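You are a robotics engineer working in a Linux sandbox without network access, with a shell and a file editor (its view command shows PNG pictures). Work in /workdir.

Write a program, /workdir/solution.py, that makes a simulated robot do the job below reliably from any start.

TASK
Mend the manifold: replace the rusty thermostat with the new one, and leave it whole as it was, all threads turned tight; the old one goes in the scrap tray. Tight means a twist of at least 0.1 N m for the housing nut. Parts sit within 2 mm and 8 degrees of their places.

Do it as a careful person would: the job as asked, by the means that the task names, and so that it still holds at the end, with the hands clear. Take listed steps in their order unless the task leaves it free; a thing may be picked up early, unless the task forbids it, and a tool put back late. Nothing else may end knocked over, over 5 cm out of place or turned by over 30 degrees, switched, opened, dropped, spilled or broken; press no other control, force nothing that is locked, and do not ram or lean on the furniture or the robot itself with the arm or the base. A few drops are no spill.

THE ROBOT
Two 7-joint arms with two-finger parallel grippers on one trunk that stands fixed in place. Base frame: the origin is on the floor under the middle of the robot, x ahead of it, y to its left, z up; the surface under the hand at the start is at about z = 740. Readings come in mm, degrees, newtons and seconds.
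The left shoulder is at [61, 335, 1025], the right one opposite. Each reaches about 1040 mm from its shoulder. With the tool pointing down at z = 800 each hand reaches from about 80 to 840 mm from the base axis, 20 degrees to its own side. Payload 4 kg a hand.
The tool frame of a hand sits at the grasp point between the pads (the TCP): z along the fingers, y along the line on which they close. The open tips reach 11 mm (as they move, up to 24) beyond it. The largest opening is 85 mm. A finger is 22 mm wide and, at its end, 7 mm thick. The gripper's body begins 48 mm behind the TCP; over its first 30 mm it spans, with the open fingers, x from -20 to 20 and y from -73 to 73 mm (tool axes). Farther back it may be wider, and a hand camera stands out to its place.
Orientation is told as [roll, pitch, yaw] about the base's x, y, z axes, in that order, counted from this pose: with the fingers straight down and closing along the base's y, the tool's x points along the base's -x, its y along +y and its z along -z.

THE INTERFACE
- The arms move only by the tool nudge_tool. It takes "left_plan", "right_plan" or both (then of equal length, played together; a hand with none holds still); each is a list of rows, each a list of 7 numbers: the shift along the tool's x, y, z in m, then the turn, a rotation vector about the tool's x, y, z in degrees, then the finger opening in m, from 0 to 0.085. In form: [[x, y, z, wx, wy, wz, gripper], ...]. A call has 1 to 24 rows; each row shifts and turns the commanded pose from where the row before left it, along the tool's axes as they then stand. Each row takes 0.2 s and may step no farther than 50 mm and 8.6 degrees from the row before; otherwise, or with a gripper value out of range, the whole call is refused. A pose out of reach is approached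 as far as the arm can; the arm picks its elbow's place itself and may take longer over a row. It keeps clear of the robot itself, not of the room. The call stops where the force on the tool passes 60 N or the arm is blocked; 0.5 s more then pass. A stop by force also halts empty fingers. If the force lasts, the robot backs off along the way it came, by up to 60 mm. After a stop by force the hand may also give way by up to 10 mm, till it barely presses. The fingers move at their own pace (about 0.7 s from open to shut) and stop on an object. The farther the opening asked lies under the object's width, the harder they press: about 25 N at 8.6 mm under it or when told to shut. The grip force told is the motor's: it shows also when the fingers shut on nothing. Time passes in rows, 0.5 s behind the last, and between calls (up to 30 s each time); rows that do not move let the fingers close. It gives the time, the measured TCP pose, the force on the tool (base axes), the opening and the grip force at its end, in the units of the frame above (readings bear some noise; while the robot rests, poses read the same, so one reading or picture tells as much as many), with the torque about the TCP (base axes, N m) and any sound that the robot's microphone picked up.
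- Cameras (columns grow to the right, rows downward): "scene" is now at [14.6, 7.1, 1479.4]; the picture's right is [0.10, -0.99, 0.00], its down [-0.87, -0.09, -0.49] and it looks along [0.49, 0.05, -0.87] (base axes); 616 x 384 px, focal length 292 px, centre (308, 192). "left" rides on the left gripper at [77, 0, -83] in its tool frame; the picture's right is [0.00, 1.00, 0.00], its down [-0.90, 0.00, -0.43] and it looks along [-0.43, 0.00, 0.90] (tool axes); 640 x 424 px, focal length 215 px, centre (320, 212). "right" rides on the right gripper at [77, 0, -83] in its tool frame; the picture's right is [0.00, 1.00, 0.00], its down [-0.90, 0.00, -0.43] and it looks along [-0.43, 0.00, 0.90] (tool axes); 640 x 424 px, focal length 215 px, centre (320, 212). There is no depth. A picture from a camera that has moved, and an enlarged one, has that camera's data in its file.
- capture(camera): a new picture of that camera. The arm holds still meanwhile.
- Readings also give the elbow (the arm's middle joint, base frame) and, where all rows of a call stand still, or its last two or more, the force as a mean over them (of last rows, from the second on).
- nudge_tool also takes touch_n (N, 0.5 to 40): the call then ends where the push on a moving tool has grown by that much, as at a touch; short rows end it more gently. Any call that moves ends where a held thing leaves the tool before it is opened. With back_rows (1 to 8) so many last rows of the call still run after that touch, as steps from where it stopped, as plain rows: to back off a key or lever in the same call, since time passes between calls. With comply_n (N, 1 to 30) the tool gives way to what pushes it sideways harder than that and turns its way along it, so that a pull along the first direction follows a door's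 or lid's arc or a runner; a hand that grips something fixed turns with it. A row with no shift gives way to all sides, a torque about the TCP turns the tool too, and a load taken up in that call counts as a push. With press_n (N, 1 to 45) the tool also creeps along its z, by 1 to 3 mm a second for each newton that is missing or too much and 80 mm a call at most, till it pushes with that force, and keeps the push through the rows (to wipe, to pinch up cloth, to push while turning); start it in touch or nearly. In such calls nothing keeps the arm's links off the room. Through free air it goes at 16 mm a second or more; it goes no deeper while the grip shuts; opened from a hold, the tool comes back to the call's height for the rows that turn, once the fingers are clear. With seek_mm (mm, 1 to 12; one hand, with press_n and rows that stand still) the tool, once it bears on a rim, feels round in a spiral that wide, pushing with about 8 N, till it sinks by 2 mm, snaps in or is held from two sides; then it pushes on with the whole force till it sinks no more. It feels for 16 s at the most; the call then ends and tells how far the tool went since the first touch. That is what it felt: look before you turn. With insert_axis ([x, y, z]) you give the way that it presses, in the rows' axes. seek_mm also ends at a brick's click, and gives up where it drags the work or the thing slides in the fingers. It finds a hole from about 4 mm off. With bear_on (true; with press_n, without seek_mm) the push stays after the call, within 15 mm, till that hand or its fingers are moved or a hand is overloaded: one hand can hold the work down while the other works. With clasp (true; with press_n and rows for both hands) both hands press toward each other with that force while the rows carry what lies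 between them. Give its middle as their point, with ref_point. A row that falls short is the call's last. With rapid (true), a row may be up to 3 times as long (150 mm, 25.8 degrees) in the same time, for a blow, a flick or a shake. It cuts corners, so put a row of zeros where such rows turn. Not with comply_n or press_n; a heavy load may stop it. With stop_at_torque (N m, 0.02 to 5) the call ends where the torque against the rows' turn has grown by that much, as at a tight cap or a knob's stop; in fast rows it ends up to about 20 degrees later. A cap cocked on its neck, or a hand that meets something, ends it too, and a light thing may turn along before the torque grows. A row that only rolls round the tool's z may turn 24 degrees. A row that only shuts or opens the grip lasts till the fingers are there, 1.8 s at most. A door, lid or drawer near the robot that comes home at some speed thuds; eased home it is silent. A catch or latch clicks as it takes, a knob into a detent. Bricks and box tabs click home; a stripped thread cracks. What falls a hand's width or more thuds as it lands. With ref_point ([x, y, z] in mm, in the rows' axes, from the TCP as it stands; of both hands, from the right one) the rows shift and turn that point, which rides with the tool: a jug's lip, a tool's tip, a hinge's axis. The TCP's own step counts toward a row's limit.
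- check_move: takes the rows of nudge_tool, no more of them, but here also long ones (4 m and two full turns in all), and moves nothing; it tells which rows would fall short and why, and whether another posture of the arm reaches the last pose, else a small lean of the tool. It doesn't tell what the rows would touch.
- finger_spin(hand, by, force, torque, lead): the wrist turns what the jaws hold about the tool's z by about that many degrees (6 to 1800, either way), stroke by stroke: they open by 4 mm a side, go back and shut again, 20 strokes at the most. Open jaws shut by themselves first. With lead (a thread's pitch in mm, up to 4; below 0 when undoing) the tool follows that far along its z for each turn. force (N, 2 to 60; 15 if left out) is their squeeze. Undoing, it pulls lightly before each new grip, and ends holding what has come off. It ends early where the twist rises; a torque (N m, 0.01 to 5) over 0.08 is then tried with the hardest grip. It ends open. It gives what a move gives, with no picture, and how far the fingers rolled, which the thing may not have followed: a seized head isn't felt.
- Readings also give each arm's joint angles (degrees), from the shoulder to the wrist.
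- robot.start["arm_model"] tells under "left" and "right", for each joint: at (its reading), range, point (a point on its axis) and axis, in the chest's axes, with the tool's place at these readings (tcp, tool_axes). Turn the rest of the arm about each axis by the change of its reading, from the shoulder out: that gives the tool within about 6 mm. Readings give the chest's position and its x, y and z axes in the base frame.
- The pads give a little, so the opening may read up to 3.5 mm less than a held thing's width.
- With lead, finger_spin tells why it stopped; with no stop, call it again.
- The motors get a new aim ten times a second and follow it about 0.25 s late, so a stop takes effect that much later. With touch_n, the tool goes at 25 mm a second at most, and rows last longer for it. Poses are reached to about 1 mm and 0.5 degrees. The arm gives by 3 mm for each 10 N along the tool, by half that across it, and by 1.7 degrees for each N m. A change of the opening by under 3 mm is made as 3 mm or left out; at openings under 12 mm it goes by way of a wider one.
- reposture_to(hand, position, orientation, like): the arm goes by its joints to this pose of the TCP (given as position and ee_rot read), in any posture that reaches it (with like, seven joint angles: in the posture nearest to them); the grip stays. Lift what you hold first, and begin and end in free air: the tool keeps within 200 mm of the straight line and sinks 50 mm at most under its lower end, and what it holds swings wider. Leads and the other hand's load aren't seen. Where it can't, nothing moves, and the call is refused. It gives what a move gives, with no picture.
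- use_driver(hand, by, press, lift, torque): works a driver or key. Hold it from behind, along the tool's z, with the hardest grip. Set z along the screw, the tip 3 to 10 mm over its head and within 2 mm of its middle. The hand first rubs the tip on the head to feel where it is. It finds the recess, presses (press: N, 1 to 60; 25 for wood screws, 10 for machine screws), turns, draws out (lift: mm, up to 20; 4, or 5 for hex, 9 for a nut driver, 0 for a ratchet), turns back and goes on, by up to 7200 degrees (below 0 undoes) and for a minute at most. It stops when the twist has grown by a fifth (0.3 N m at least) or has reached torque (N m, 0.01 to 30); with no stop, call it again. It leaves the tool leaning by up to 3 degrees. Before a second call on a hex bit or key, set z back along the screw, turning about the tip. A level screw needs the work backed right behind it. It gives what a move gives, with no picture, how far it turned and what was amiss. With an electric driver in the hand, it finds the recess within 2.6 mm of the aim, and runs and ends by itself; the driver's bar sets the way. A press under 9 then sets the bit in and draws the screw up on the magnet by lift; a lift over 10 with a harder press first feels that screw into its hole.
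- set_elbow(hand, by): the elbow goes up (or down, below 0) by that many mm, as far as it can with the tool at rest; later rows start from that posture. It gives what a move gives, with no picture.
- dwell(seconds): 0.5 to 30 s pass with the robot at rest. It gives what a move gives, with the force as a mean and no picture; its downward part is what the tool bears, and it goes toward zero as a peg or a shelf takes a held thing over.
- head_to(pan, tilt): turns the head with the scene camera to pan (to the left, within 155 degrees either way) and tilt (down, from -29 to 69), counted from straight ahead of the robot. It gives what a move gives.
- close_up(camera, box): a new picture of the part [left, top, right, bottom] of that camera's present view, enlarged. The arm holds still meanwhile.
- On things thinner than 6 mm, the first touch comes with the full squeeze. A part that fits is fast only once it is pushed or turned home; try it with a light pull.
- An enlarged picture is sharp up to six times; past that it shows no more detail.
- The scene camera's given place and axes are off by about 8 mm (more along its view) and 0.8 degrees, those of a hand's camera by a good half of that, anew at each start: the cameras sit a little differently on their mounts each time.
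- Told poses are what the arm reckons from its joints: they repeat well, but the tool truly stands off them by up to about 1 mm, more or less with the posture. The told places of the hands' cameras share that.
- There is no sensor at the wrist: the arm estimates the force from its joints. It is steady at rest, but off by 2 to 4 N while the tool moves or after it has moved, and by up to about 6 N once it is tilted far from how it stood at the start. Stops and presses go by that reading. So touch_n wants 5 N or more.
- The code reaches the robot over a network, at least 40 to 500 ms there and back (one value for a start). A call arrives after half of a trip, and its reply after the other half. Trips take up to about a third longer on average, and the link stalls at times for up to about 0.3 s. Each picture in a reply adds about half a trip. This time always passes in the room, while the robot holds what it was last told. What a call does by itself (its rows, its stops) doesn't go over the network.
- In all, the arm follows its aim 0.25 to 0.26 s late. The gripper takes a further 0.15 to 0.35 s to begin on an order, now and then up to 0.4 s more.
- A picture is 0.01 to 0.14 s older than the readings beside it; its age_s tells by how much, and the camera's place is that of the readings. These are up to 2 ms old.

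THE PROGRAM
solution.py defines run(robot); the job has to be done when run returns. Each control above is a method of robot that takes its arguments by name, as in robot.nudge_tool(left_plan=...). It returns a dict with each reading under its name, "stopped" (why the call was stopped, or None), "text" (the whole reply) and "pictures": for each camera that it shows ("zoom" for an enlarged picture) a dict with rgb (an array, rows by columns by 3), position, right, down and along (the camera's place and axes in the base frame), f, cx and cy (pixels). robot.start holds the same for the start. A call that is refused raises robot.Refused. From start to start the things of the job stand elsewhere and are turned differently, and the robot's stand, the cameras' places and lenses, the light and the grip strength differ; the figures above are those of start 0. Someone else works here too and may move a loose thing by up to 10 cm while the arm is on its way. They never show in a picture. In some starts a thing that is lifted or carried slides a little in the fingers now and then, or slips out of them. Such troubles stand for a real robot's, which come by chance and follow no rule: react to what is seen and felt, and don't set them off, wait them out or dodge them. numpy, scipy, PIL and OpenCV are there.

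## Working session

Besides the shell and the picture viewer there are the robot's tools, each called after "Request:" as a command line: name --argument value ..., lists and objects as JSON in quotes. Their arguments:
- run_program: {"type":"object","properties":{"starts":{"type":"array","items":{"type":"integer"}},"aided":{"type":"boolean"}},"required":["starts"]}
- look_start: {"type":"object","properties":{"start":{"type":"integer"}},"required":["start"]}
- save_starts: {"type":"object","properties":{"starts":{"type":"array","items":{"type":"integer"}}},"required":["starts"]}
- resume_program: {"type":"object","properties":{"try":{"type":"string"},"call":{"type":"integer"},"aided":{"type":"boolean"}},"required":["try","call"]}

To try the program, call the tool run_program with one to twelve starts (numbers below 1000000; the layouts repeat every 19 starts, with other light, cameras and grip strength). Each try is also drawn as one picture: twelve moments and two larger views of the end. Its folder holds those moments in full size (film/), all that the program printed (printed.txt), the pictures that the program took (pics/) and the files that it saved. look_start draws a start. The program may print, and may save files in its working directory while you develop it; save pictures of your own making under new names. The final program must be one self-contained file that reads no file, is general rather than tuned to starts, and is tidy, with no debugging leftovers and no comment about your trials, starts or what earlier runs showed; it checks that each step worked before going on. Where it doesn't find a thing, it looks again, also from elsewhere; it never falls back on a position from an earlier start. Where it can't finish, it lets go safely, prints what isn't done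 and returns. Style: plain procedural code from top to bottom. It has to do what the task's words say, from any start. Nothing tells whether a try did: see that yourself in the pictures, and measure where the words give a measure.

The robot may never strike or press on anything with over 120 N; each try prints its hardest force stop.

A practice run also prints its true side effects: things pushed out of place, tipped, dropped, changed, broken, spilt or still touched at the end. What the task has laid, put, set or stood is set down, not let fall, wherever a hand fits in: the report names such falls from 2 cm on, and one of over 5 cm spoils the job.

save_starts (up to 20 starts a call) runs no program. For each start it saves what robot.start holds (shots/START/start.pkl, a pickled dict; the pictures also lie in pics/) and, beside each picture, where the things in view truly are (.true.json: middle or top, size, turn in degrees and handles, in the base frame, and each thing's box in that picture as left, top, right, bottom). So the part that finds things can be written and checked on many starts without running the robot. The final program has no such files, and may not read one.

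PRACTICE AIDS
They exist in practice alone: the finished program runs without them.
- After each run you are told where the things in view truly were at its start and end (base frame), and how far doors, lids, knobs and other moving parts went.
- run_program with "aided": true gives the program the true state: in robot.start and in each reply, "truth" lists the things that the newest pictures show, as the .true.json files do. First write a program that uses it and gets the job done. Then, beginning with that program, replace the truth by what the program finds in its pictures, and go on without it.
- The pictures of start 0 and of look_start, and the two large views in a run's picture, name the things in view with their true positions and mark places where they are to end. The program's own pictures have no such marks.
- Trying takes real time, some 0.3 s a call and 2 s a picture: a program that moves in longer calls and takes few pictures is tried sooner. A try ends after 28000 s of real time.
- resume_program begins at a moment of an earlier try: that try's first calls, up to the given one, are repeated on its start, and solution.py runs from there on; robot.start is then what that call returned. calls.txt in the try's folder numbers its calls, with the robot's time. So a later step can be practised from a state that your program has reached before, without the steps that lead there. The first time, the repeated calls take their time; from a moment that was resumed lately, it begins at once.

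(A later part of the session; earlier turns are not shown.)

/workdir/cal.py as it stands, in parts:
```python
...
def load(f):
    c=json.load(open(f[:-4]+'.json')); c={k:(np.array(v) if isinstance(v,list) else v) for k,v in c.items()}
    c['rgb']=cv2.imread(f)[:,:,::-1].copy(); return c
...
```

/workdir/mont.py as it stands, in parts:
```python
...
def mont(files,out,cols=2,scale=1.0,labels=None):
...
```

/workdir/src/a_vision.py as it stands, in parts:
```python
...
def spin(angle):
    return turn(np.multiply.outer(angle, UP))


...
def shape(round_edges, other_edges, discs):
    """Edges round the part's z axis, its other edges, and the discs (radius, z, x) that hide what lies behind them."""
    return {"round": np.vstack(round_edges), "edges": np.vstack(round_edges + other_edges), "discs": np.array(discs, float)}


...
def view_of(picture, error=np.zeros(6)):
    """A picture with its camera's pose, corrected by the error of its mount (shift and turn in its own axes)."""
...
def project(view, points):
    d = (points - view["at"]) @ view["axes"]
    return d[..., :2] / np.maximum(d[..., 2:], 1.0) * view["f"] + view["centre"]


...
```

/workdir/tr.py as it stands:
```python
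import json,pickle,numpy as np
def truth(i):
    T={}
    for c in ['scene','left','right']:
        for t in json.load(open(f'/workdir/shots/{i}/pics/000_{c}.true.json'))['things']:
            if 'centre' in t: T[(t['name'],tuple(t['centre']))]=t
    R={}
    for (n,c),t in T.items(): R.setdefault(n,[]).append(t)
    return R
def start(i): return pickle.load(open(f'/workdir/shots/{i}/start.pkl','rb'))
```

```bash
cd /workdir && grep -n -B14 -A22 TROUBLE runs/019_start8/log.txt | cut -c1-240; echo; grep -n -B10 -A22 TROUBLE runs/019_start18/log.txt | cut -c1-240
```

```text
88- 653.2 r last look score 0.71 at [429.04 -78.59 739.98] tilt 0.0 yaw 97.7 | off [ 1.04 -0.59 -0.02] tilt 0 dyaw 1 | w 54.7 g 0.1 J [28, 33, -9, 103, 7, 45, -33]
89- 658.5 r grasp False [ 0.16 -0.51  0.52]  | w 32.8 g 36.3 J [29, 38, -8, 105, 8, 38, -34]
90- 664.5 r seat score 0.67 at [318.31 107.   812.  ] tilt 0.0 yaw 97.7 | w 32.8 g 36.7 J [41, 28, -26, 96, 14, 58, -6]
91- 668.9 r load [0.09 0.51 0.04] -0.8 [-0.1  -0.2  -0.03] score 0.67 at [317.8  106.46 853.94] tilt 0.0 yaw 97.9 | off [ 0.8   0.46 -0.06] tilt 0 dyaw -0 | w 32.8 g 36.3 J [54, 34, -10, 85, 6, 61, -57]
92- 677.2 r lowered [-0.31  0.16 -0.36]  | w 32.8 g 36.2 J [54, 37, -9, 88, 7, 55, -57]
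93- 682.6 r locate housing [318.01 107.1  841.64] score 0.73 at [318.07 107.23 812.47] tilt 0.0 yaw 97.9 | off [0.07 0.23 0.47] tilt 0 dyaw -0 | w 55.2 g 0.1 J [41, 36, -30, 84, 19, 65, -11]
94- 682.6 r sits [-0.25  0.23  0.47] 0.2  | w 55.2 g 0.1 J [41, 36, -30, 84, 19, 65, -11]
95- 682.6 r STEP put the first nut back  | w 55.2 g 0.1 J [41, 36, -30, 84, 19, 65, -11]
96- 686.4 r seat score 0.65 at [317.85 107.2  812.  ] tilt 0.0 yaw 97.7 | w 55.2 g 0.1 J [34, 30, -34, 96, 19, 60, 1]
97- 694.1 r nut on stud score 0.33 at [327.86  59.49 819.36] tilt 0.0 yaw 159.5 | off [-107.14   38.49   79.86] tilt 0 dyaw -29 | w 55.2 g 0.0 J [53, 29, -4, 92, 2, 59, -95]
98- 699.4 r locate first nut [333.49 -56.79 747.47] score 0.84 at [332.9  -56.16 743.39] tilt 165.2 yaw 172.3 | off [-0.23  0.01 -6.92] tilt 0 dyaw -16 | w 55.2 g 0.1 J [27, 21, -24, 108, 10, 54, -9]
99- 699.4 r spot [ 552. -339.] 55.09 55 119.98  | w 55.2 g 0.1 J [27, 21, -24, 108, 10, 54, -9]
100- 706.2 r last look score 0.75 at [332.94 -56.16 742.46] tilt 163.5 yaw 173.4 | off [ 0.35 -0.61 -7.82] tilt 0 dyaw -15 | w 26.5 g 0.0 J [26, 35, -26, 117, 26, 34, 14]
101- 713.5 r grasp True [-0.34 -0.55  6.2 ]  | w 26.5 g 0.4 J [7, 56, -60, 117, 67, 51, 141]
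102: 715.1 r TROUBLE the jaws missed the first nut  | w 26.5 g 0.1 J [4, 52, -66, 116, 60, 56, 146]
103- 723.5 r seat score 0.67 at [317.93 106.96 812.  ] tilt 0.0 yaw 97.8 | w 26.5 g 0.0 J [32, 33, -35, 92, 20, 62, 32]
104- 732.0 r nut on stud score 0.32 at [326.69  59.41 815.89] tilt 0.0 yaw 130.4 | off [-108.31   38.41   76.39] tilt 0 dyaw 1 | w 26.5 g 0.1 J [56, 28, 1, 92, -1, 59, -92]
105- 737.1 r locate first nut [331.77 -56.99 738.08] score 0.81 at [332.88 -56.3  741.62] tilt 0.0 yaw 66.4 | off [0.88 0.7  2.12] tilt 0 dyaw -2 | w 26.5 g 0.0 J [32, 20, -17, 108, 7, 53, -8]
106- 741.7 r last look score 0.88 at [332.76 -56.51 740.14] tilt 0.0 yaw 128.9 | off [0.76 0.49 0.64] tilt 0 dyaw 1 | w 23.2 g 0.1 J [50, 31, 8, 116, -7, 34, -31]
107- 746.2 r grasp False [-0.46 -0.39 -0.04]  | w 12.7 g 37.2 J [49, 37, 5, 118, -8, 26, -29]
108- 754.3 r load [-2.24  0.58  1.84] 2.78 [-0.1  -0.1   1.83] score 0.67 at [325.49  59.3  852.  ] tilt 0.0 yaw -114.1 | off [ 1.49 -0.7  -1.5 ] tilt 1 dyaw -2 | w 12.7 g 36.6 J [43, 34, -20, 95, 13, 54, 60]
109- 754.3 r stud 0.61 [ 0.23 -0.09  0.  ]  | w 12.7 g 36.6 J [43, 34, -20, 95, 13, 54, 60]
110- 759.5 r lowered [ 0.35 -0.57 -1.8 ]  | w 12.7 g 36.2 J [43, 36, -19, 96, 15, 50, 61]
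111- 762.5 r tug 0.0  | w 12.7 g 36.9 J [53, 34, -4, 97, 2, 49, 12]
112- 768.2 r seat score 0.65 at [317.87 106.97 812.  ] tilt 0.0 yaw 97.8 | w 20.0 g 0.0 J [57, 26, -3, 97, 2, 57, 1]
113- 775.8 r nut on stud score 0.88 at [324.49  60.57 829.24] tilt 0.0 yaw 10.1 | off [ 0.49  0.57 -0.26] tilt 0 dyaw 1 | w 20.0 g 0.0 J [70, 29, 22, 93, -12, 60, -82]
114- 944.0 r down 821.84  | w 14.0 g 36.4 J [56, 34, 1, 98, 0, 47, 43]
115- 949.6 r seat score 0.66 at [317.86 106.95 812.  ] tilt 0.0 yaw 97.7 | w 18.8 g 0.1 J [65, 25, 8, 98, -4, 57, 3]
116- 957.2 r nut on stud score 0.87 at [324.47  60.54 821.47] tilt 0.0 yaw 46.3 | off [ 0.47  0.54 -0.03] tilt 0 dyaw 0 | w 18.8 g 0.0 J [78, 31, 34, 93, -19, 62, -76]
117- 957.2 r STEP put the second nut back  | w 18.8 g 0.0 J [78, 31, 34, 93, -19, 62, -76]
118- 962.0 r seat score 0.65 at [318.   107.15 812.  ] tilt 0.0 yaw 97.9 | w 18.8 g 0.0 J [72, 26, 14, 97, -7, 58, -13]
119- 968.6 r nut on stud score 0.29 at [312.62 157.22 818.12] tilt 0.0 yaw 144.2 | off [-11.38  97.22  -3.38] tilt 0 dyaw -22 | w 18.8 g 0.1 J [63, 38, 0, 76, 0, 67, 35]
120- 972.9 r locate second nut [435.34  20.94 745.55] score 0.83 at [435.22  21.52 743.94] tilt 164.1 yaw -47.1 | off [-0.1  -0.96 -6.34] tilt 0 dyaw 4 | w 18.8 g 0.1 J [51, 34, 14, 84, -8, 64, 7]
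121- 972.9 r spot [ 552. -339.] 55.09 55 119.98  | w 18.8 g 0.1 J [51, 34, 14, 84, -8, 64, 7]
122- 979.0 r drift [ 0.2  -1.36  0.31] [-0.1   0.02  0.01]  | w 25.6 g 0.1 J [77, 58, 65, 93, -56, 67, -101]
123- 980.2 r last look score 0.50 at [435.98  24.42 744.83] tilt 163.2 yaw -46.4 | off [ 0.51  1.9  -5.44] tilt 0 dyaw 5 | w 25.6 g 0.0 J [77, 58, 65, 93, -56, 67, -101]
124: 980.2 r TROUBLE the second nut is no longer where it was  | w 25.6 g 0.0 J [77, 58, 65, 93, -56, 67, -101]
125- 988.8 r seat score 0.65 at [318.22 107.35 812.  ] tilt 0.0 yaw 97.9 | w 25.6 g 0.0 J [93, 32, 44, 95, -24, 63, -19]
126- 995.1 r nut on stud score 0.30 at [314.62 155.36 817.86] tilt 0.0 yaw 95.1 | off [-9.38 95.36 -3.64] tilt 0 dyaw -11 | w 25.6 g 0.0 J [86, 43, 45, 77, -30, 73, -32]
127- 997.8 r drift [-0.3  -1.34  0.1 ] [0.   0.   0.01]  | w 25.6 g 0.1 J [68, 38, 43, 85, -26, 68, -1]
128- 998.9 r locate second nut [434.9   20.04 738.66] score 0.80 at [435.98  21.34 742.32] tilt 0.0 yaw 10.0 | off [0.98 0.34 2.82] tilt 0 dyaw 1 | w 25.6 g 0.0 J [68, 38, 43, 84, -26, 68, -1]
129-1001.2 r drift [-0.38 -1.34 -0.02] [ 0.02 -0.1   0.02]  | w 25.6 g 0.1 J [66, 47, 40, 92, -35, 55, -4]
130-1002.4 r last look score 0.91 at [435.55  20.99 740.69] tilt 0.0 yaw 68.9 | off [ 0.55 -0.01  1.19] tilt 0 dyaw -0 | w 25.6 g 0.0 J [66, 47, 40, 92, -35, 55, -4]
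131-1006.8 r grasp False [-0.25 -0.49  0.51]  | w 12.7 g 37.0 J [65, 51, 38, 93, -39, 50, -2]
132-1015.1 r load [-2.72  0.95  3.53] 4.46 [-0.1  -0.1   1.25] score 0.71 at [313.69 151.43 849.95] tilt 0.0 yaw -173.9 | off [ 1.69 -1.57 -2.55] tilt 0 dyaw -2 | w 12.7 g 36.4 J [70, 40, 14, 80, -11, 61, 74]
133-1015.1 r stud 0.53 [ 0.43 -0.15  0.  ]  | w 12.7 g 36.4 J [70, 40, 14, 80, -11, 61, 74]
134-1020.8 r lowered [ 0.13  0.22 -1.45]  | w 12.7 g 36.7 J [70, 42, 13, 81, -11, 58, 75]
135-1023.8 r tug 4.8  | w 12.7 g 36.7 J [78, 44, 29, 81, -22, 61, 24]
136-1028.7 r load [-1.56 -0.63 -1.06] -0.76 [ 1.92 -3.57 -0.39] score 0.73 at [311.94 152.37 854.51] tilt 4.1 yaw -172.0 | off [ 0.86 -1.25 -2.  ] tilt 3 dyaw -2 | w 12.7 g 36.3 J [62, 40, -1, 79, 0, 61, 67]
137-1028.7 r stud 0.54 [ 0.46 -0.09  0.  ]  | w 12.7 g 36.3 J [62, 40, -1, 79, 0, 61, 67]
138-1034.3 r lowered [ 0.58 -0.52 -1.73]  | w 13.2 g 35.8 J [60, 40, -3, 85, -1, 52, 69]
139-1037.4 r tug 0.0  | w 13.2 g 36.9 J [72, 40, 15, 86, -11, 52, 16]
140-1043.9 r seat score 0.62 at [318.05 107.21 812.  ] tilt 0.0 yaw 97.8 | w 20.0 g 0.0 J [75, 26, 21, 97, -11, 58, 2]
141-1046.3 r drift [ 0.45 -0.97 -0.7 ] [-0.16  0.12 -0.02]  | w 20.0 g 0.0 J [73, 38, 19, 76, -13, 68, 0]
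142-1049.3 r drift [ 0.05 -1.27  0.3 ] [ 0.17  0.23 -0.12]  | w 20.0 g 0.1 J [79, 39, 31, 77, -21, 69, -39]
143-1050.4 r nut on stud score 0.86 at [312.39 153.64 829.42] tilt 0.0 yaw 69.5 | off [ 0.39 -0.36 -0.08] tilt 0 dyaw -1 | w 20.0 g 0.1 J [79, 39, 31, 77, -21, 69, -39]
144-1217.5 r down 822.03  | w 14.0 g 36.4 J [75, 44, 23, 82, -18, 58, 50]
145-1223.5 r seat score 0.60 at [317.91 107.19 812.  ] tilt 0.0 yaw 97.8 | w 18.8 g 0.1 J [87, 29, 39, 98, -21, 61, 6]
146-1225.9 r drift [ 0.38 -1.35 -0.2 ] [-0.06 -0.08 -0.12]  | w 18.8 g 0.1 J [81, 40, 34, 77, -23, 70, 7]

35- 433.1 r spot [417. 132.] 59.95 35.0 167.0  | w 12.8 g 25.3 J [76, 61, 79, 83, -60, 84, 125]
36- 436.0 r drift [ 0.4 -0.8 -1. ] [0.08 0.06 0.  ]  | w 12.8 g 24.1 J [84, 71, 74, 77, -67, 80, 112]
37- 437.2 r load [0.41 0.48 0.3 ] 1.16 [-0.   -0.1  -0.98] score 0.73 at [417.55 131.84 760.7 ] tilt 0.0 yaw -55.4 | off [-1.45 -0.16 -0.8 ] tilt 0 dyaw 2 | w 12.8 g 24.5 J [84, 71, 74, 77, -67, 80, 112]
38- 442.9 r lowered [ 0.15  0.34 -0.8 ]  | w 12.8 g 24.8 J [83, 72, 73, 77, -68, 78, 111]
39- 450.1 r locate second nut [417.17 132.39 744.7 ] score 0.88 at [417.05 132.25 739.12] tilt 0.0 yaw 62.6 | off [-0.95 -0.75 -0.38] tilt 0 dyaw 1 | w 24.5 g 0.0 J [84, 68, 94, 67, -70, 101, -1]
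40- 450.1 r STEP take off the housing  | w 24.5 g 0.0 J [84, 68, 94, 67, -70, 101, -1]
41- 453.6 r seat score 0.64 at [473.34 -23.93 812.  ] tilt 0.0 yaw 94.0 | w 24.5 g 0.0 J [85, 65, 100, 94, -64, 97, 11]
42- 457.8 r last look score 0.69 at [473.69 -23.61 810.82] tilt 0.0 yaw 93.8 | off [-1.31 -0.61 -1.18] tilt 0 dyaw -0 | w 55.3 g 0.2 J [76, 65, 96, 85, -66, 97, 16]
43- 462.5 r grasp False [ 0.31 -0.39 -0.02]  | w 32.8 g 24.8 J [76, 69, 93, 89, -69, 93, 18]
44- 464.5 r NOTE None stopped in row 6 (right hand): the held thing left the tool; the commanded pose is now the measured one []  | w 0.0 g 19.8 J [76, 66, 95, 86, -66, 96, 17]
45: 464.5 r TROUBLE the housing slipped out of the fingers  | w 0.0 g 19.8 J [76, 66, 95, 86, -66, 96, 17]
46- 469.3 r locate housing [473.44 -23.4  775.  ] score 0.64 at [473.25 -22.55 810.97] tilt 0.0 yaw 93.9 | off [-0.75  0.45 -1.03] tilt 0 dyaw -0 | w 8.0 g 0.1 J [76, 66, 98, 85, -67, 99, 1]
47- 473.2 r last look score 0.66 at [473.03 -22.42 810.82] tilt 0.0 yaw 93.9 | off [-0.97  0.58 -1.18] tilt 0 dyaw -0 | w 55.3 g 0.0 J [76, 65, 95, 85, -66, 97, 16]
48- 478.1 r grasp False [ 0.37 -0.18 -0.22]  | w 32.8 g 24.7 J [76, 69, 93, 89, -69, 93, 18]
49- 480.0 r spot [342.  75.] 69.43 68.75 92.0  | w 32.8 g 25.1 J [76, 66, 95, 86, -66, 96, 16]
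50- 484.1 r load [0.07 0.   0.04] -1.17 [ 0.   -0.   -0.09] score 0.67 at [342.1   74.48 761.48] tilt 0.0 yaw 93.9 | off [-0.9  -0.52 -1.52] tilt 0 dyaw -0 | w 32.8 g 25.0 J [96, 75, 93, 96, -74, 92, 5]
51- 490.1 r lowered [ 0.   -0.12 -2.12]  | w 32.8 g 25.1 J [96, 76, 91, 97, -76, 89, 5]
52- 495.0 r locate housing [342.    74.88 767.88] score 0.72 at [342.53  75.27 739.29] tilt 0.0 yaw 93.9 | off [-1.47 -0.73 -0.71] tilt 0 dyaw -0 | w 55.6 g 0.1 J [96, 66, 100, 89, -66, 99, -3]
53- 495.0 r STEP put the rusty thermostat in the scrap tray  | w 55.6 g 0.1 J [96, 66, 100, 89, -66, 99, -3]
54- 498.9 r seat score 0.69 at [473.43 -23.62 812.  ] tilt 0.0 yaw 94.1 | w 55.6 g 0.1 J [84, 65, 100, 92, -65, 98, -4]
55- 501.9 r tray [ 452.98 -217.25  750.  ]  | w 55.6 g 0.1 J [75, 52, 109, 101, -50, 98, -3]
56- 505.7 r locate rusty thermostat [473.43 -23.62 812.  ] score 0.68 at [473.52 -23.09 808.23] tilt 0.0 yaw 93.9 | off [-1.48 -0.09 -0.77] tilt 0 dyaw -0 | w 55.6 g 0.0 J [75, 64, 94, 84, -64, 97, -10]
57- 510.8 r last look score 0.86 at [473.94 -23.38 807.7 ] tilt 0.0 yaw 93.6 | off [-1.06 -0.38 -1.3 ] tilt 0 dyaw -0 | w 28.4 g 0.0 J [76, 70, 96, 88, -70, 97, -72]
58- 515.7 r grasp False [-0.24  0.18  0.2 ]  | w 12.1 g 24.8 J [76, 74, 94, 90, -74, 94, -70]
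59- 521.8 r load [-0.3  -0.43 -0.22] -0.97 [-0.    0.2  -0.51] score 0.63 at [ 453.15 -216.98  794.02] tilt 0.0 yaw 90.2 | off [-1.85  1.02 -0.98] tilt 0 dyaw 0 | w 12.1 g 24.7 J [63, 69, 93, 113, -69, 85, -40]
60- 527.5 r lowered [-0.13  0.17 -1.58]  | w 12.1 g 24.4 J [63, 70, 90, 114, -72, 83, -40]
61- 532.4 r tray [ 454.59 -218.54  750.  ]  | w 28.1 g 0.1 J [78, 47, 104, 101, -46, 92, -20]
62- 535.7 r locate rusty thermostat [ 452.85 -217.13  770.42] score 0.76 at [ 452.69 -217.13  770.95] tilt 0.0 yaw 89.9 | off [-2.31  0.87 -1.05] tilt 0 dyaw -0 | w 28.1 g 0.1 J [66, 50, 91, 106, -51, 81, 0]
63- 535.7 l STEP fit the new thermostat  | w 85.2 g 0.1 J [-28, 4, -10, 98, 1, 78, 9]
64- 545.5 r repostured [ 379.9 -439.8 1070. ] None  | w 28.1 g 0.2 J [-16, 4, 4, 98, 0, 78, 2]
65- 548.9 l locate new thermostat [485.26 406.13 770.  ] score 0.68 at [485.71 415.39 766.74] tilt 77.4 yaw 102.6 | off [-1.87 -0.18  0.86] tilt 78 dyaw -0 | w 85.2 g 0.2 J [-18, 25, -11, 99, 6, 57, -5]
66- 548.9 l sits [ 12.28 439.01 -42.26] 8.53  | w 85.2 g 0.2 J [-18, 25, -11, 99, 6, 57, -5]
67- 548.9 l spot [576. 414.] 66.0 55 161.0  | w 85.2 g 0.2 J [-18, 25, -11, 99, 6, 57, -5]
```

```bash
cd /workdir && ls runs/019_start1/pics | head -20; ls runs/019_start1/pics | wc -l; grep -n "close_up\|capture" runs/019_start1/calls.txt | sed -n 50,90p | cut -c1-200; cat dv.py; cat mont.py
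```

```text
000_left.json
000_left.png
000_right.json
000_right.png
000_scene.json
000_scene.png
010_zoom.json
010_zoom.png
013_zoom.json
013_zoom.png
014_left.json
014_left.png
018_zoom.json
018_zoom.png
019_left.json
019_left.png
023_zoom.json
023_zoom.png
024_left.json
024_left.png
290
292:292 601.8 s close_up
295:295 604.9 s close_up
298:298 609.1 s close_up
301:301 613.4 s close_up
309:309 625.1 s close_up
312:312 628.3 s close_up
315:315 631.4 s close_up
318:318 635.6 s close_up
321:321 640.0 s close_up
323:323 643.5 s capture
325:325 644.9 s close_up
327:327 646.3 s close_up
329:329 647.9 s close_up
331:331 650.3 s close_up
334:334 656.2 s close_up
337:337 660.3 s close_up
344:344 671.3 s close_up
355:355 685.2 s close_up
358:358 689.0 s close_up
361:361 692.0 s close_up
439:439 861.8 s close_up
442:442 864.8 s close_up
445:445 867.8 s close_up
448:448 871.7 s close_up
451:451 874.7 s close_up
454:454 877.8 s close_up
457:457 881.2 s close_up
460:460 885.5 s close_up
462:462 889.4 s capture
464:464 890.8 s close_up
466:466 893.4 s close_up
468:468 894.9 s close_up
470:470 897.2 s close_up
473:473 901.8 s close_up
476:476 906.0 s close_up
479:479 912.8 s close_up
483:483 919.9 s close_up
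486:486 923.4 s close_up
489:489 926.5 s close_up
492:492 930.3 s close_up
495:495 935.2 s close_up
import sys,glob,json,time
sys.path.insert(0,'/workdir')
exec(open('/workdir/src/a_vision.py').read())
from cal import load
from tr import truth,start
from mont import mont
np.set_printoptions(precision=2,suppress=True,linewidth=200)
def draw(view,model,p,R,edges=False):
    im=view['rgb'].copy()
    if edges: im[edge_distances(view).min(0)==0]=(0,255,255)
    for u,v in project(view,seen_edges(model,(view['at']-p)@R)[:,:3]@R.T+p):
        cv2.circle(im,(int(round(u*8)),int(round(v*8))),10,(255,0,255),-1,cv2.LINE_AA,3)
    return im
def frame(a,yaw=0):
    a=unit(a); ax=np.cross(UP,a); ang=np.degrees(np.arctan2(np.linalg.norm(ax),a[2]))
    return turn(unit(ax+[1e-9,0,0])*ang)@turn([0,0,yaw])
def zooms(s,h,ks,run='011'):
    fs=sorted(glob.glob(f'runs/{run}_start{s}/pics/*_zoom.png')); m=np.load(f'tmp/m_{s}_{h}.npy')
    return [view_of(load(fs[k]),m) for k in ks]
import re
def entries(run):
    """(label, hand, view, pose estimate) for every logged fit of a run, paired with the last zoom picture before it."""
    calls=[l.split() for l in open(f'runs/{run}/calls.txt')]
    times=[float(c[1]) for c in calls if c[3]=='close_up']
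    files=sorted(glob.glob(f'runs/{run}/pics/*_zoom.png'),key=lambda f:int(f.split('/')[-1].split('_')[0]))
    err={'l':np.zeros(6),'r':np.zeros(6)}; out=[]
    for l in open(f'runs/{run}/printed.txt'):
        m=re.match(r'\s*([\d.]+) ([lr]) (.*?)score ([\d.]+) at \[(.*?)\] tilt ([\d.]+) yaw ([-\d.]+)',l)
        if not m: continue
        t,h,label=float(m[1]),m[2],m[3]
        if label.startswith('calibrated'): err[h]=np.array(re.search(r'\[(.*?)\]',label)[1].split(),float)
        k=int(np.argmin([abs(x-t-0.4) for x in times]))
        out.append(dict(t=t,label=label.split('[')[0].strip(),hand=h,file=files[k],prev=files[k-1],err=err[h].copy(),score=float(m[4]),p=np.array(m[5].split(),float),tilt=float(m[6]),yaw=float(m[7]),line=l.strip()))
    return out
import sys
from PIL import Image, ImageDraw
def mont(files,out,cols=2,scale=1.0,labels=None):
    ims=[Image.open(f).convert('RGB') if isinstance(f,str) else Image.fromarray(f) for f in files]
    ims=[i.resize((int(i.width*scale),int(i.height*scale)),Image.LANCZOS) for i in ims]
    W=max(i.width for i in ims);H=max(i.height for i in ims)
    M=Image.new('RGB',(W*cols,H*((len(ims)+cols-1)//cols)))
    for k,i in enumerate(ims):
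        l=labels[k] if labels else (files[k].split('/')[-1] if isinstance(files[k],str) else str(k))
        ImageDraw.Draw(i).text((4,4),str(l),fill=(255,0,255))
        M.paste(i,((k%cols)*W,(k//cols)*H))
    M.save(out)
if __name__=='__main__':
    mont(sys.argv[4:],sys.argv[1],int(sys.argv[2]),float(sys.argv[3]))
```

```bash
cd /workdir && P=runs/019_start1/pics; python3 mont.py tmp/m.png 2 1 $P/462_right.png $P/464_zoom.png $P/473_zoom.png $P/476_zoom.png $P/466_zoom.png $P/470_zoom.png
```

```text
Traceback (most recent call last):
  File "/workdir/mont.py", line 14, in <module>
    mont(sys.argv[4:],sys.argv[1],int(sys.argv[2]),float(sys.argv[3]))
    ~~~~^^^^^^^^^^^^^^^^^^^^^^^^^^^^^^^^^^^^^^^^^^^^^^^^^^^^^^^^^^^^^^
  File "/workdir/mont.py", line 4, in mont
    ims=[Image.open(f).convert('RGB') if isinstance(f,str) else Image.fromarray(f) for f in files]
         ~~~~~~~~~~^^^
FileNotFoundError: [Errno 2] No such file or directory: 'runs/019_start1/pics/462_right.png'
```

View /workdir/tmp/m.png

```text
The path /workdir/tmp/m.png does not exist. Please provide a valid path.
```

```bash
cd /workdir && ls runs/019_start1/pics/*.png | sed 's/.*\///' | tr '\n' ' '; tail -2 runs/019_start1/calls.txt
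```

```text
000_left.png 000_right.png 000_scene.png 010_zoom.png 013_zoom.png 014_left.png 018_zoom.png 019_left.png 023_zoom.png 024_left.png 031_zoom.png 035_zoom.png 036_right.png 040_zoom.png 041_right.png 044_zoom.png 045_right.png 049_zoom.png 052_zoom.png 056_zoom.png 126_zoom.png 129_zoom.png 132_zoom.png 140_zoom.png 149_zoom.png 152_zoom.png 155_zoom.png 158_zoom.png 215_zoom.png 224_zoom.png 227_zoom.png 230_zoom.png 238_zoom.png 246_zoom.png 249_zoom.png 251_right.png 254_zoom.png 258_zoom.png 265_zoom.png 272_right.png 275_zoom.png 282_zoom.png 285_zoom.png 292_zoom.png 296_zoom.png 304_zoom.png 309_zoom.png 312_zoom.png 320_zoom.png 323_zoom.png 331_zoom.png 334_zoom.png 337_zoom.png 340_zoom.png 344_zoom.png 347_zoom.png 355_zoom.png 358_zoom.png 361_zoom.png 364_zoom.png 367_zoom.png 370_right.png 372_zoom.png 374_zoom.png 376_zoom.png 378_zoom.png 381_zoom.png 384_zoom.png 391_zoom.png 403_zoom.png 406_zoom.png 409_zoom.png 491_zoom.png 494_zoom.png 497_zoom.png 500_zoom.png 503_zoom.png 507_zoom.png 510_zoom.png 513_zoom.png 515_right.png 517_zoom.png 519_zoom.png 521_zoom.png 523_zoom.png 526_zoom.png 529_zoom.png 532_zoom.png 536_zoom.png 539_zoom.png 543_zoom.png 546_zoom.png 549_zoom.png 553_zoom.png 556_zoom.png 559_zoom.png 562_zoom.png 565_zoom.png 569_zoom.png 572_zoom.png 575_zoom.png 578_zoom.png 582_zoom.png 584_right.png 586_zoom.png 588_zoom.png 590_zoom.png 592_zoom.png 595_zoom.png 598_zoom.png 601_zoom.png 605_zoom.png 608_zoom.png 611_zoom.png 614_zoom.png 619_zoom.png 623_zoom.png 626_zoom.png 629_zoom.png 632_zoom.png 635_zoom.png 639_zoom.png 642_zoom.png 645_zoom.png 648_zoom.png 651_zoom.png 654_zoom.png 658_zoom.png 661_zoom.png 665_zoom.png 668_zoom.png 671_zoom.png 674_zoom.png 678_zoom.png 681_zoom.png 684_zoom.png 687_zoom.png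 690_zoom.png 693_zoom.png 697_zoom.png 700_zoom.png 703_zoom.png 706_zoom.png 710_zoom.png 713_zoom.png 655 1147.9 s close_up
656 1151.6 s nudge_tool
```

```bash
cd /workdir && P=runs/019_start1/pics; python3 mont.py tmp/m.png 2 1 $P/515_right.png $P/517_zoom.png $P/526_zoom.png $P/529_zoom.png $P/519_zoom.png $P/523_zoom.png
```

```text
(no output)
```

View /workdir/tmp/m.png

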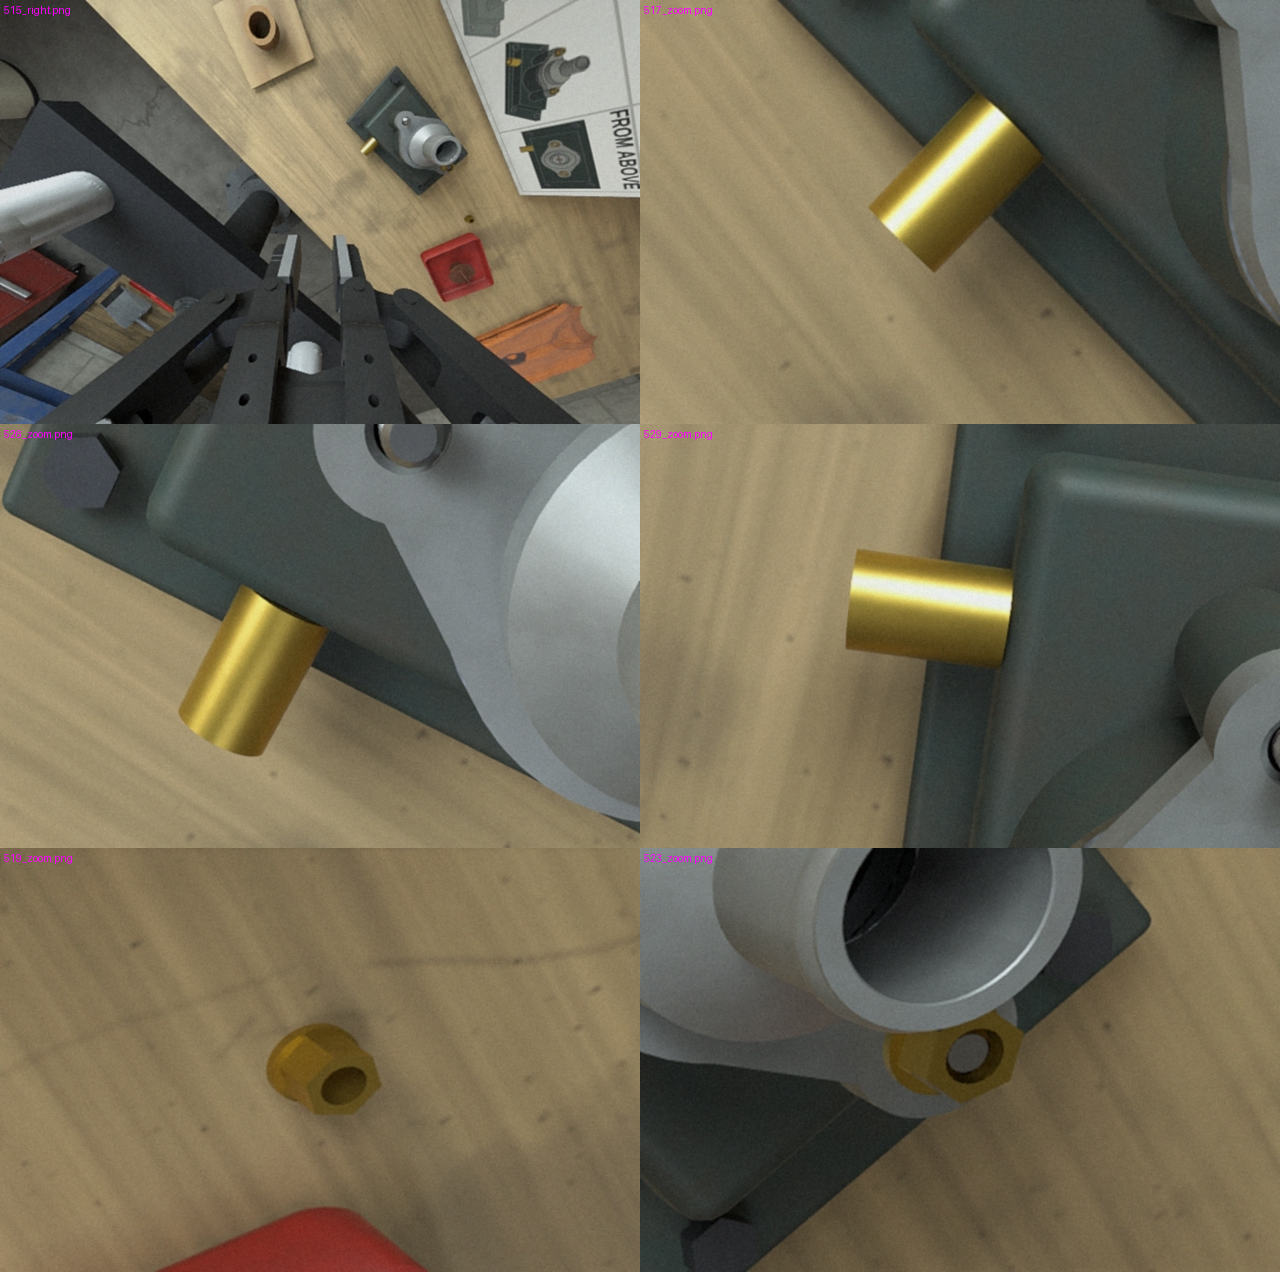

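```bash
cd /workdir && python3 - <<'E'
import json,glob
for s in (1,3):
    for t in json.load(open(glob.glob(f'shots/{s}/pics/*scene.true.json')[0])):
        print({k:v for k,v in t.items() if k!='box'})
E
cat cal.py | head -20; cat tr.py; cat runs/019_start1/pics/526_zoom.json; grep -n calibrated runs/019_start1/log.txt | cut -c1-120
```

```text
import numpy as np, cv2, json, glob, sys, time
from scipy.spatial.transform import Rotation as Rot
from scipy.optimize import least_squares
np.set_printoptions(precision=2,suppress=True,linewidth=200)
def load(f):
    c=json.load(open(f[:-4]+'.json')); c={k:(np.array(v) if isinstance(v,list) else v) for k,v in c.items()}
    c['rgb']=cv2.imread(f)[:,:,::-1].copy(); return c
def axes(c):
    A=np.stack([c['right'],c['down'],c['along']],1); u,_,vt=np.linalg.svd(A); return u@vt
def fix(c,m):
    A=axes(c); return dict(c,p=c['position']+A@m[:3],A=A@Rot.from_rotvec(m[3:6],degrees=True).as_matrix())
def proj(c,P):
    d=(np.asarray(P,float)-c['p'])@c['A']; return d[...,:2]/d[...,2:]*c['f']+[c['cx'],c['cy']]
def rays(c,uv):
    d=np.concatenate([(np.asarray(uv,float)-[c['cx'],c['cy']])/c['f'],np.ones(np.shape(uv)[:-1]+(1,))],-1)@c['A'].T
    return d/np.linalg.norm(d,axis=-1,keepdims=True)
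def onz(c,uv,z):
    d=rays(c,uv); return c['p']+d*((z-c['p'][2])/d[...,2:])
def topview(c,x0,y0,n,res,z=740):
    g=np.arange(n)*res
import json,pickle,numpy as np
def truth(i):
    T={}
    for c in ['scene','left','right']:
        for t in json.load(open(f'/workdir/shots/{i}/pics/000_{c}.true.json'))['things']:
            if 'centre' in t: T[(t['name'],tuple(t['centre']))]=t
    R={}
    for (n,c),t in T.items(): R.setdefault(n,[]).append(t)
    return R
def start(i): return pickle.load(open(f'/workdir/shots/{i}/start.pkl','rb'))
{"position": [610.8, 86.3, 1009.5], "right": [0.5871, -0.8095, -0.0006], "down": [-0.7323, -0.5313, 0.4261], "along": [-0.3452, -0.2497, -0.9047], "f": 1373.4, "cx": 320.0, "cy": 436.0, "age_s": 0.139}3:  31.1 l calibrated [-4.88  2.22 -3.64 -0.01  0.14  0.11] [0.66 0.72 0.69 0.68] score 0.66 at [604.93  14.15 812.  ] t
7:  56.9 r calibrated [ 2.63  1.12 -0.35 -0.02 -0.26 -0.42] [0.6  0.62 0.59 0.61] score 0.59 at [604.06  13.62 812.  ] tTraceback (most recent call last):
  File "<stdin>", line 4, in <module>
AttributeError: 'str' object has no attribute 'items'
```

```bash
cd /workdir && cat > t40.py <<'E'
from dv import *
for n,l in truth(1).items(): print(n,[{k:v for k,v in t.items() if k not in('box','name')} for t in l])
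err=np.array([2.63,1.12,-0.35,-0.02,-0.26,-0.42]); seat=(np.array([604.06,13.62,812.]),spin(98.6))
def rect(f,z):
    v=view_of(load(f),err)
    g=np.stack(np.meshgrid(np.arange(-100,100,0.33),np.arange(90,-90,-0.33)),-1)
    P=np.dstack([g,np.full(g.shape[:2],z-812)])@seat[1].T+seat[0]
    im=cv2.remap(v['rgb'],project(v,P).astype('f4'),None,cv2.INTER_LINEAR)
    im=(255*(im/255)**0.6).astype('u1')
    for k in range(-100,101,20):
        cv2.line(im,(int((k+100)/0.33),0),(int((k+100)/0.33),600),(255,0,255) if k else (0,255,255),1)
        cv2.line(im,(0,int((90-k)/0.33)),(610,int((90-k)/0.33)),(255,0,255) if k else (0,255,255),1)
    return im
P='runs/019_start1/pics/'
mont([rect(P+f,z) for z in (752,782) for f in ('031_zoom.png','249_zoom.png','049_zoom.png')],'tmp/m.png',3,0.9)
E
python3 t40.py
```

```text
water manifold [{'centre': [597.0, 12.0, 785.0], 'size': [200.0, 125.0, 91.0], 'yaw': -82.0, 'tilt': 0, 'foot_top_z': [740.0, 831.0]}]
thermostat [{'centre': [575.0, 295.0, 773.0], 'size': [54.0, 54.0, 48.0], 'yaw': -162.0, 'tilt': 0, 'foot_top_z': [749.0, 797.0]}]
thermostat housing [{'centre': [605.0, 13.0, 845.0], 'size': [119.0, 70.0, 66.0], 'yaw': -82.0, 'tilt': 0, 'foot_top_z': [812.0, 878.0]}]
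housing nut [{'centre': [598.0, 60.0, 827.0], 'size': [17.0, 17.0, 11.0], 'yaw': -82.0, 'tilt': 0, 'foot_top_z': [822.0, 833.0]}, {'centre': [611.0, -33.0, 827.0], 'size': [17.0, 17.0, 11.0], 'yaw': -82.0, 'tilt': 0, 'foot_top_z': [822.0, 833.0]}]
scrap tray [{'centre': [543.0, -306.0, 754.0], 'size': [150.0, 120.0, 28.0], 'yaw': -99.0, 'tilt': 0, 'foot_top_z': [740.0, 768.0]}]
spare part board [{'centre': [519.0, 277.0, 760.0], 'size': [110.0, 110.0, 41.0], 'yaw': -108.0, 'tilt': 0, 'foot_top_z': [740.0, 781.0]}]
```

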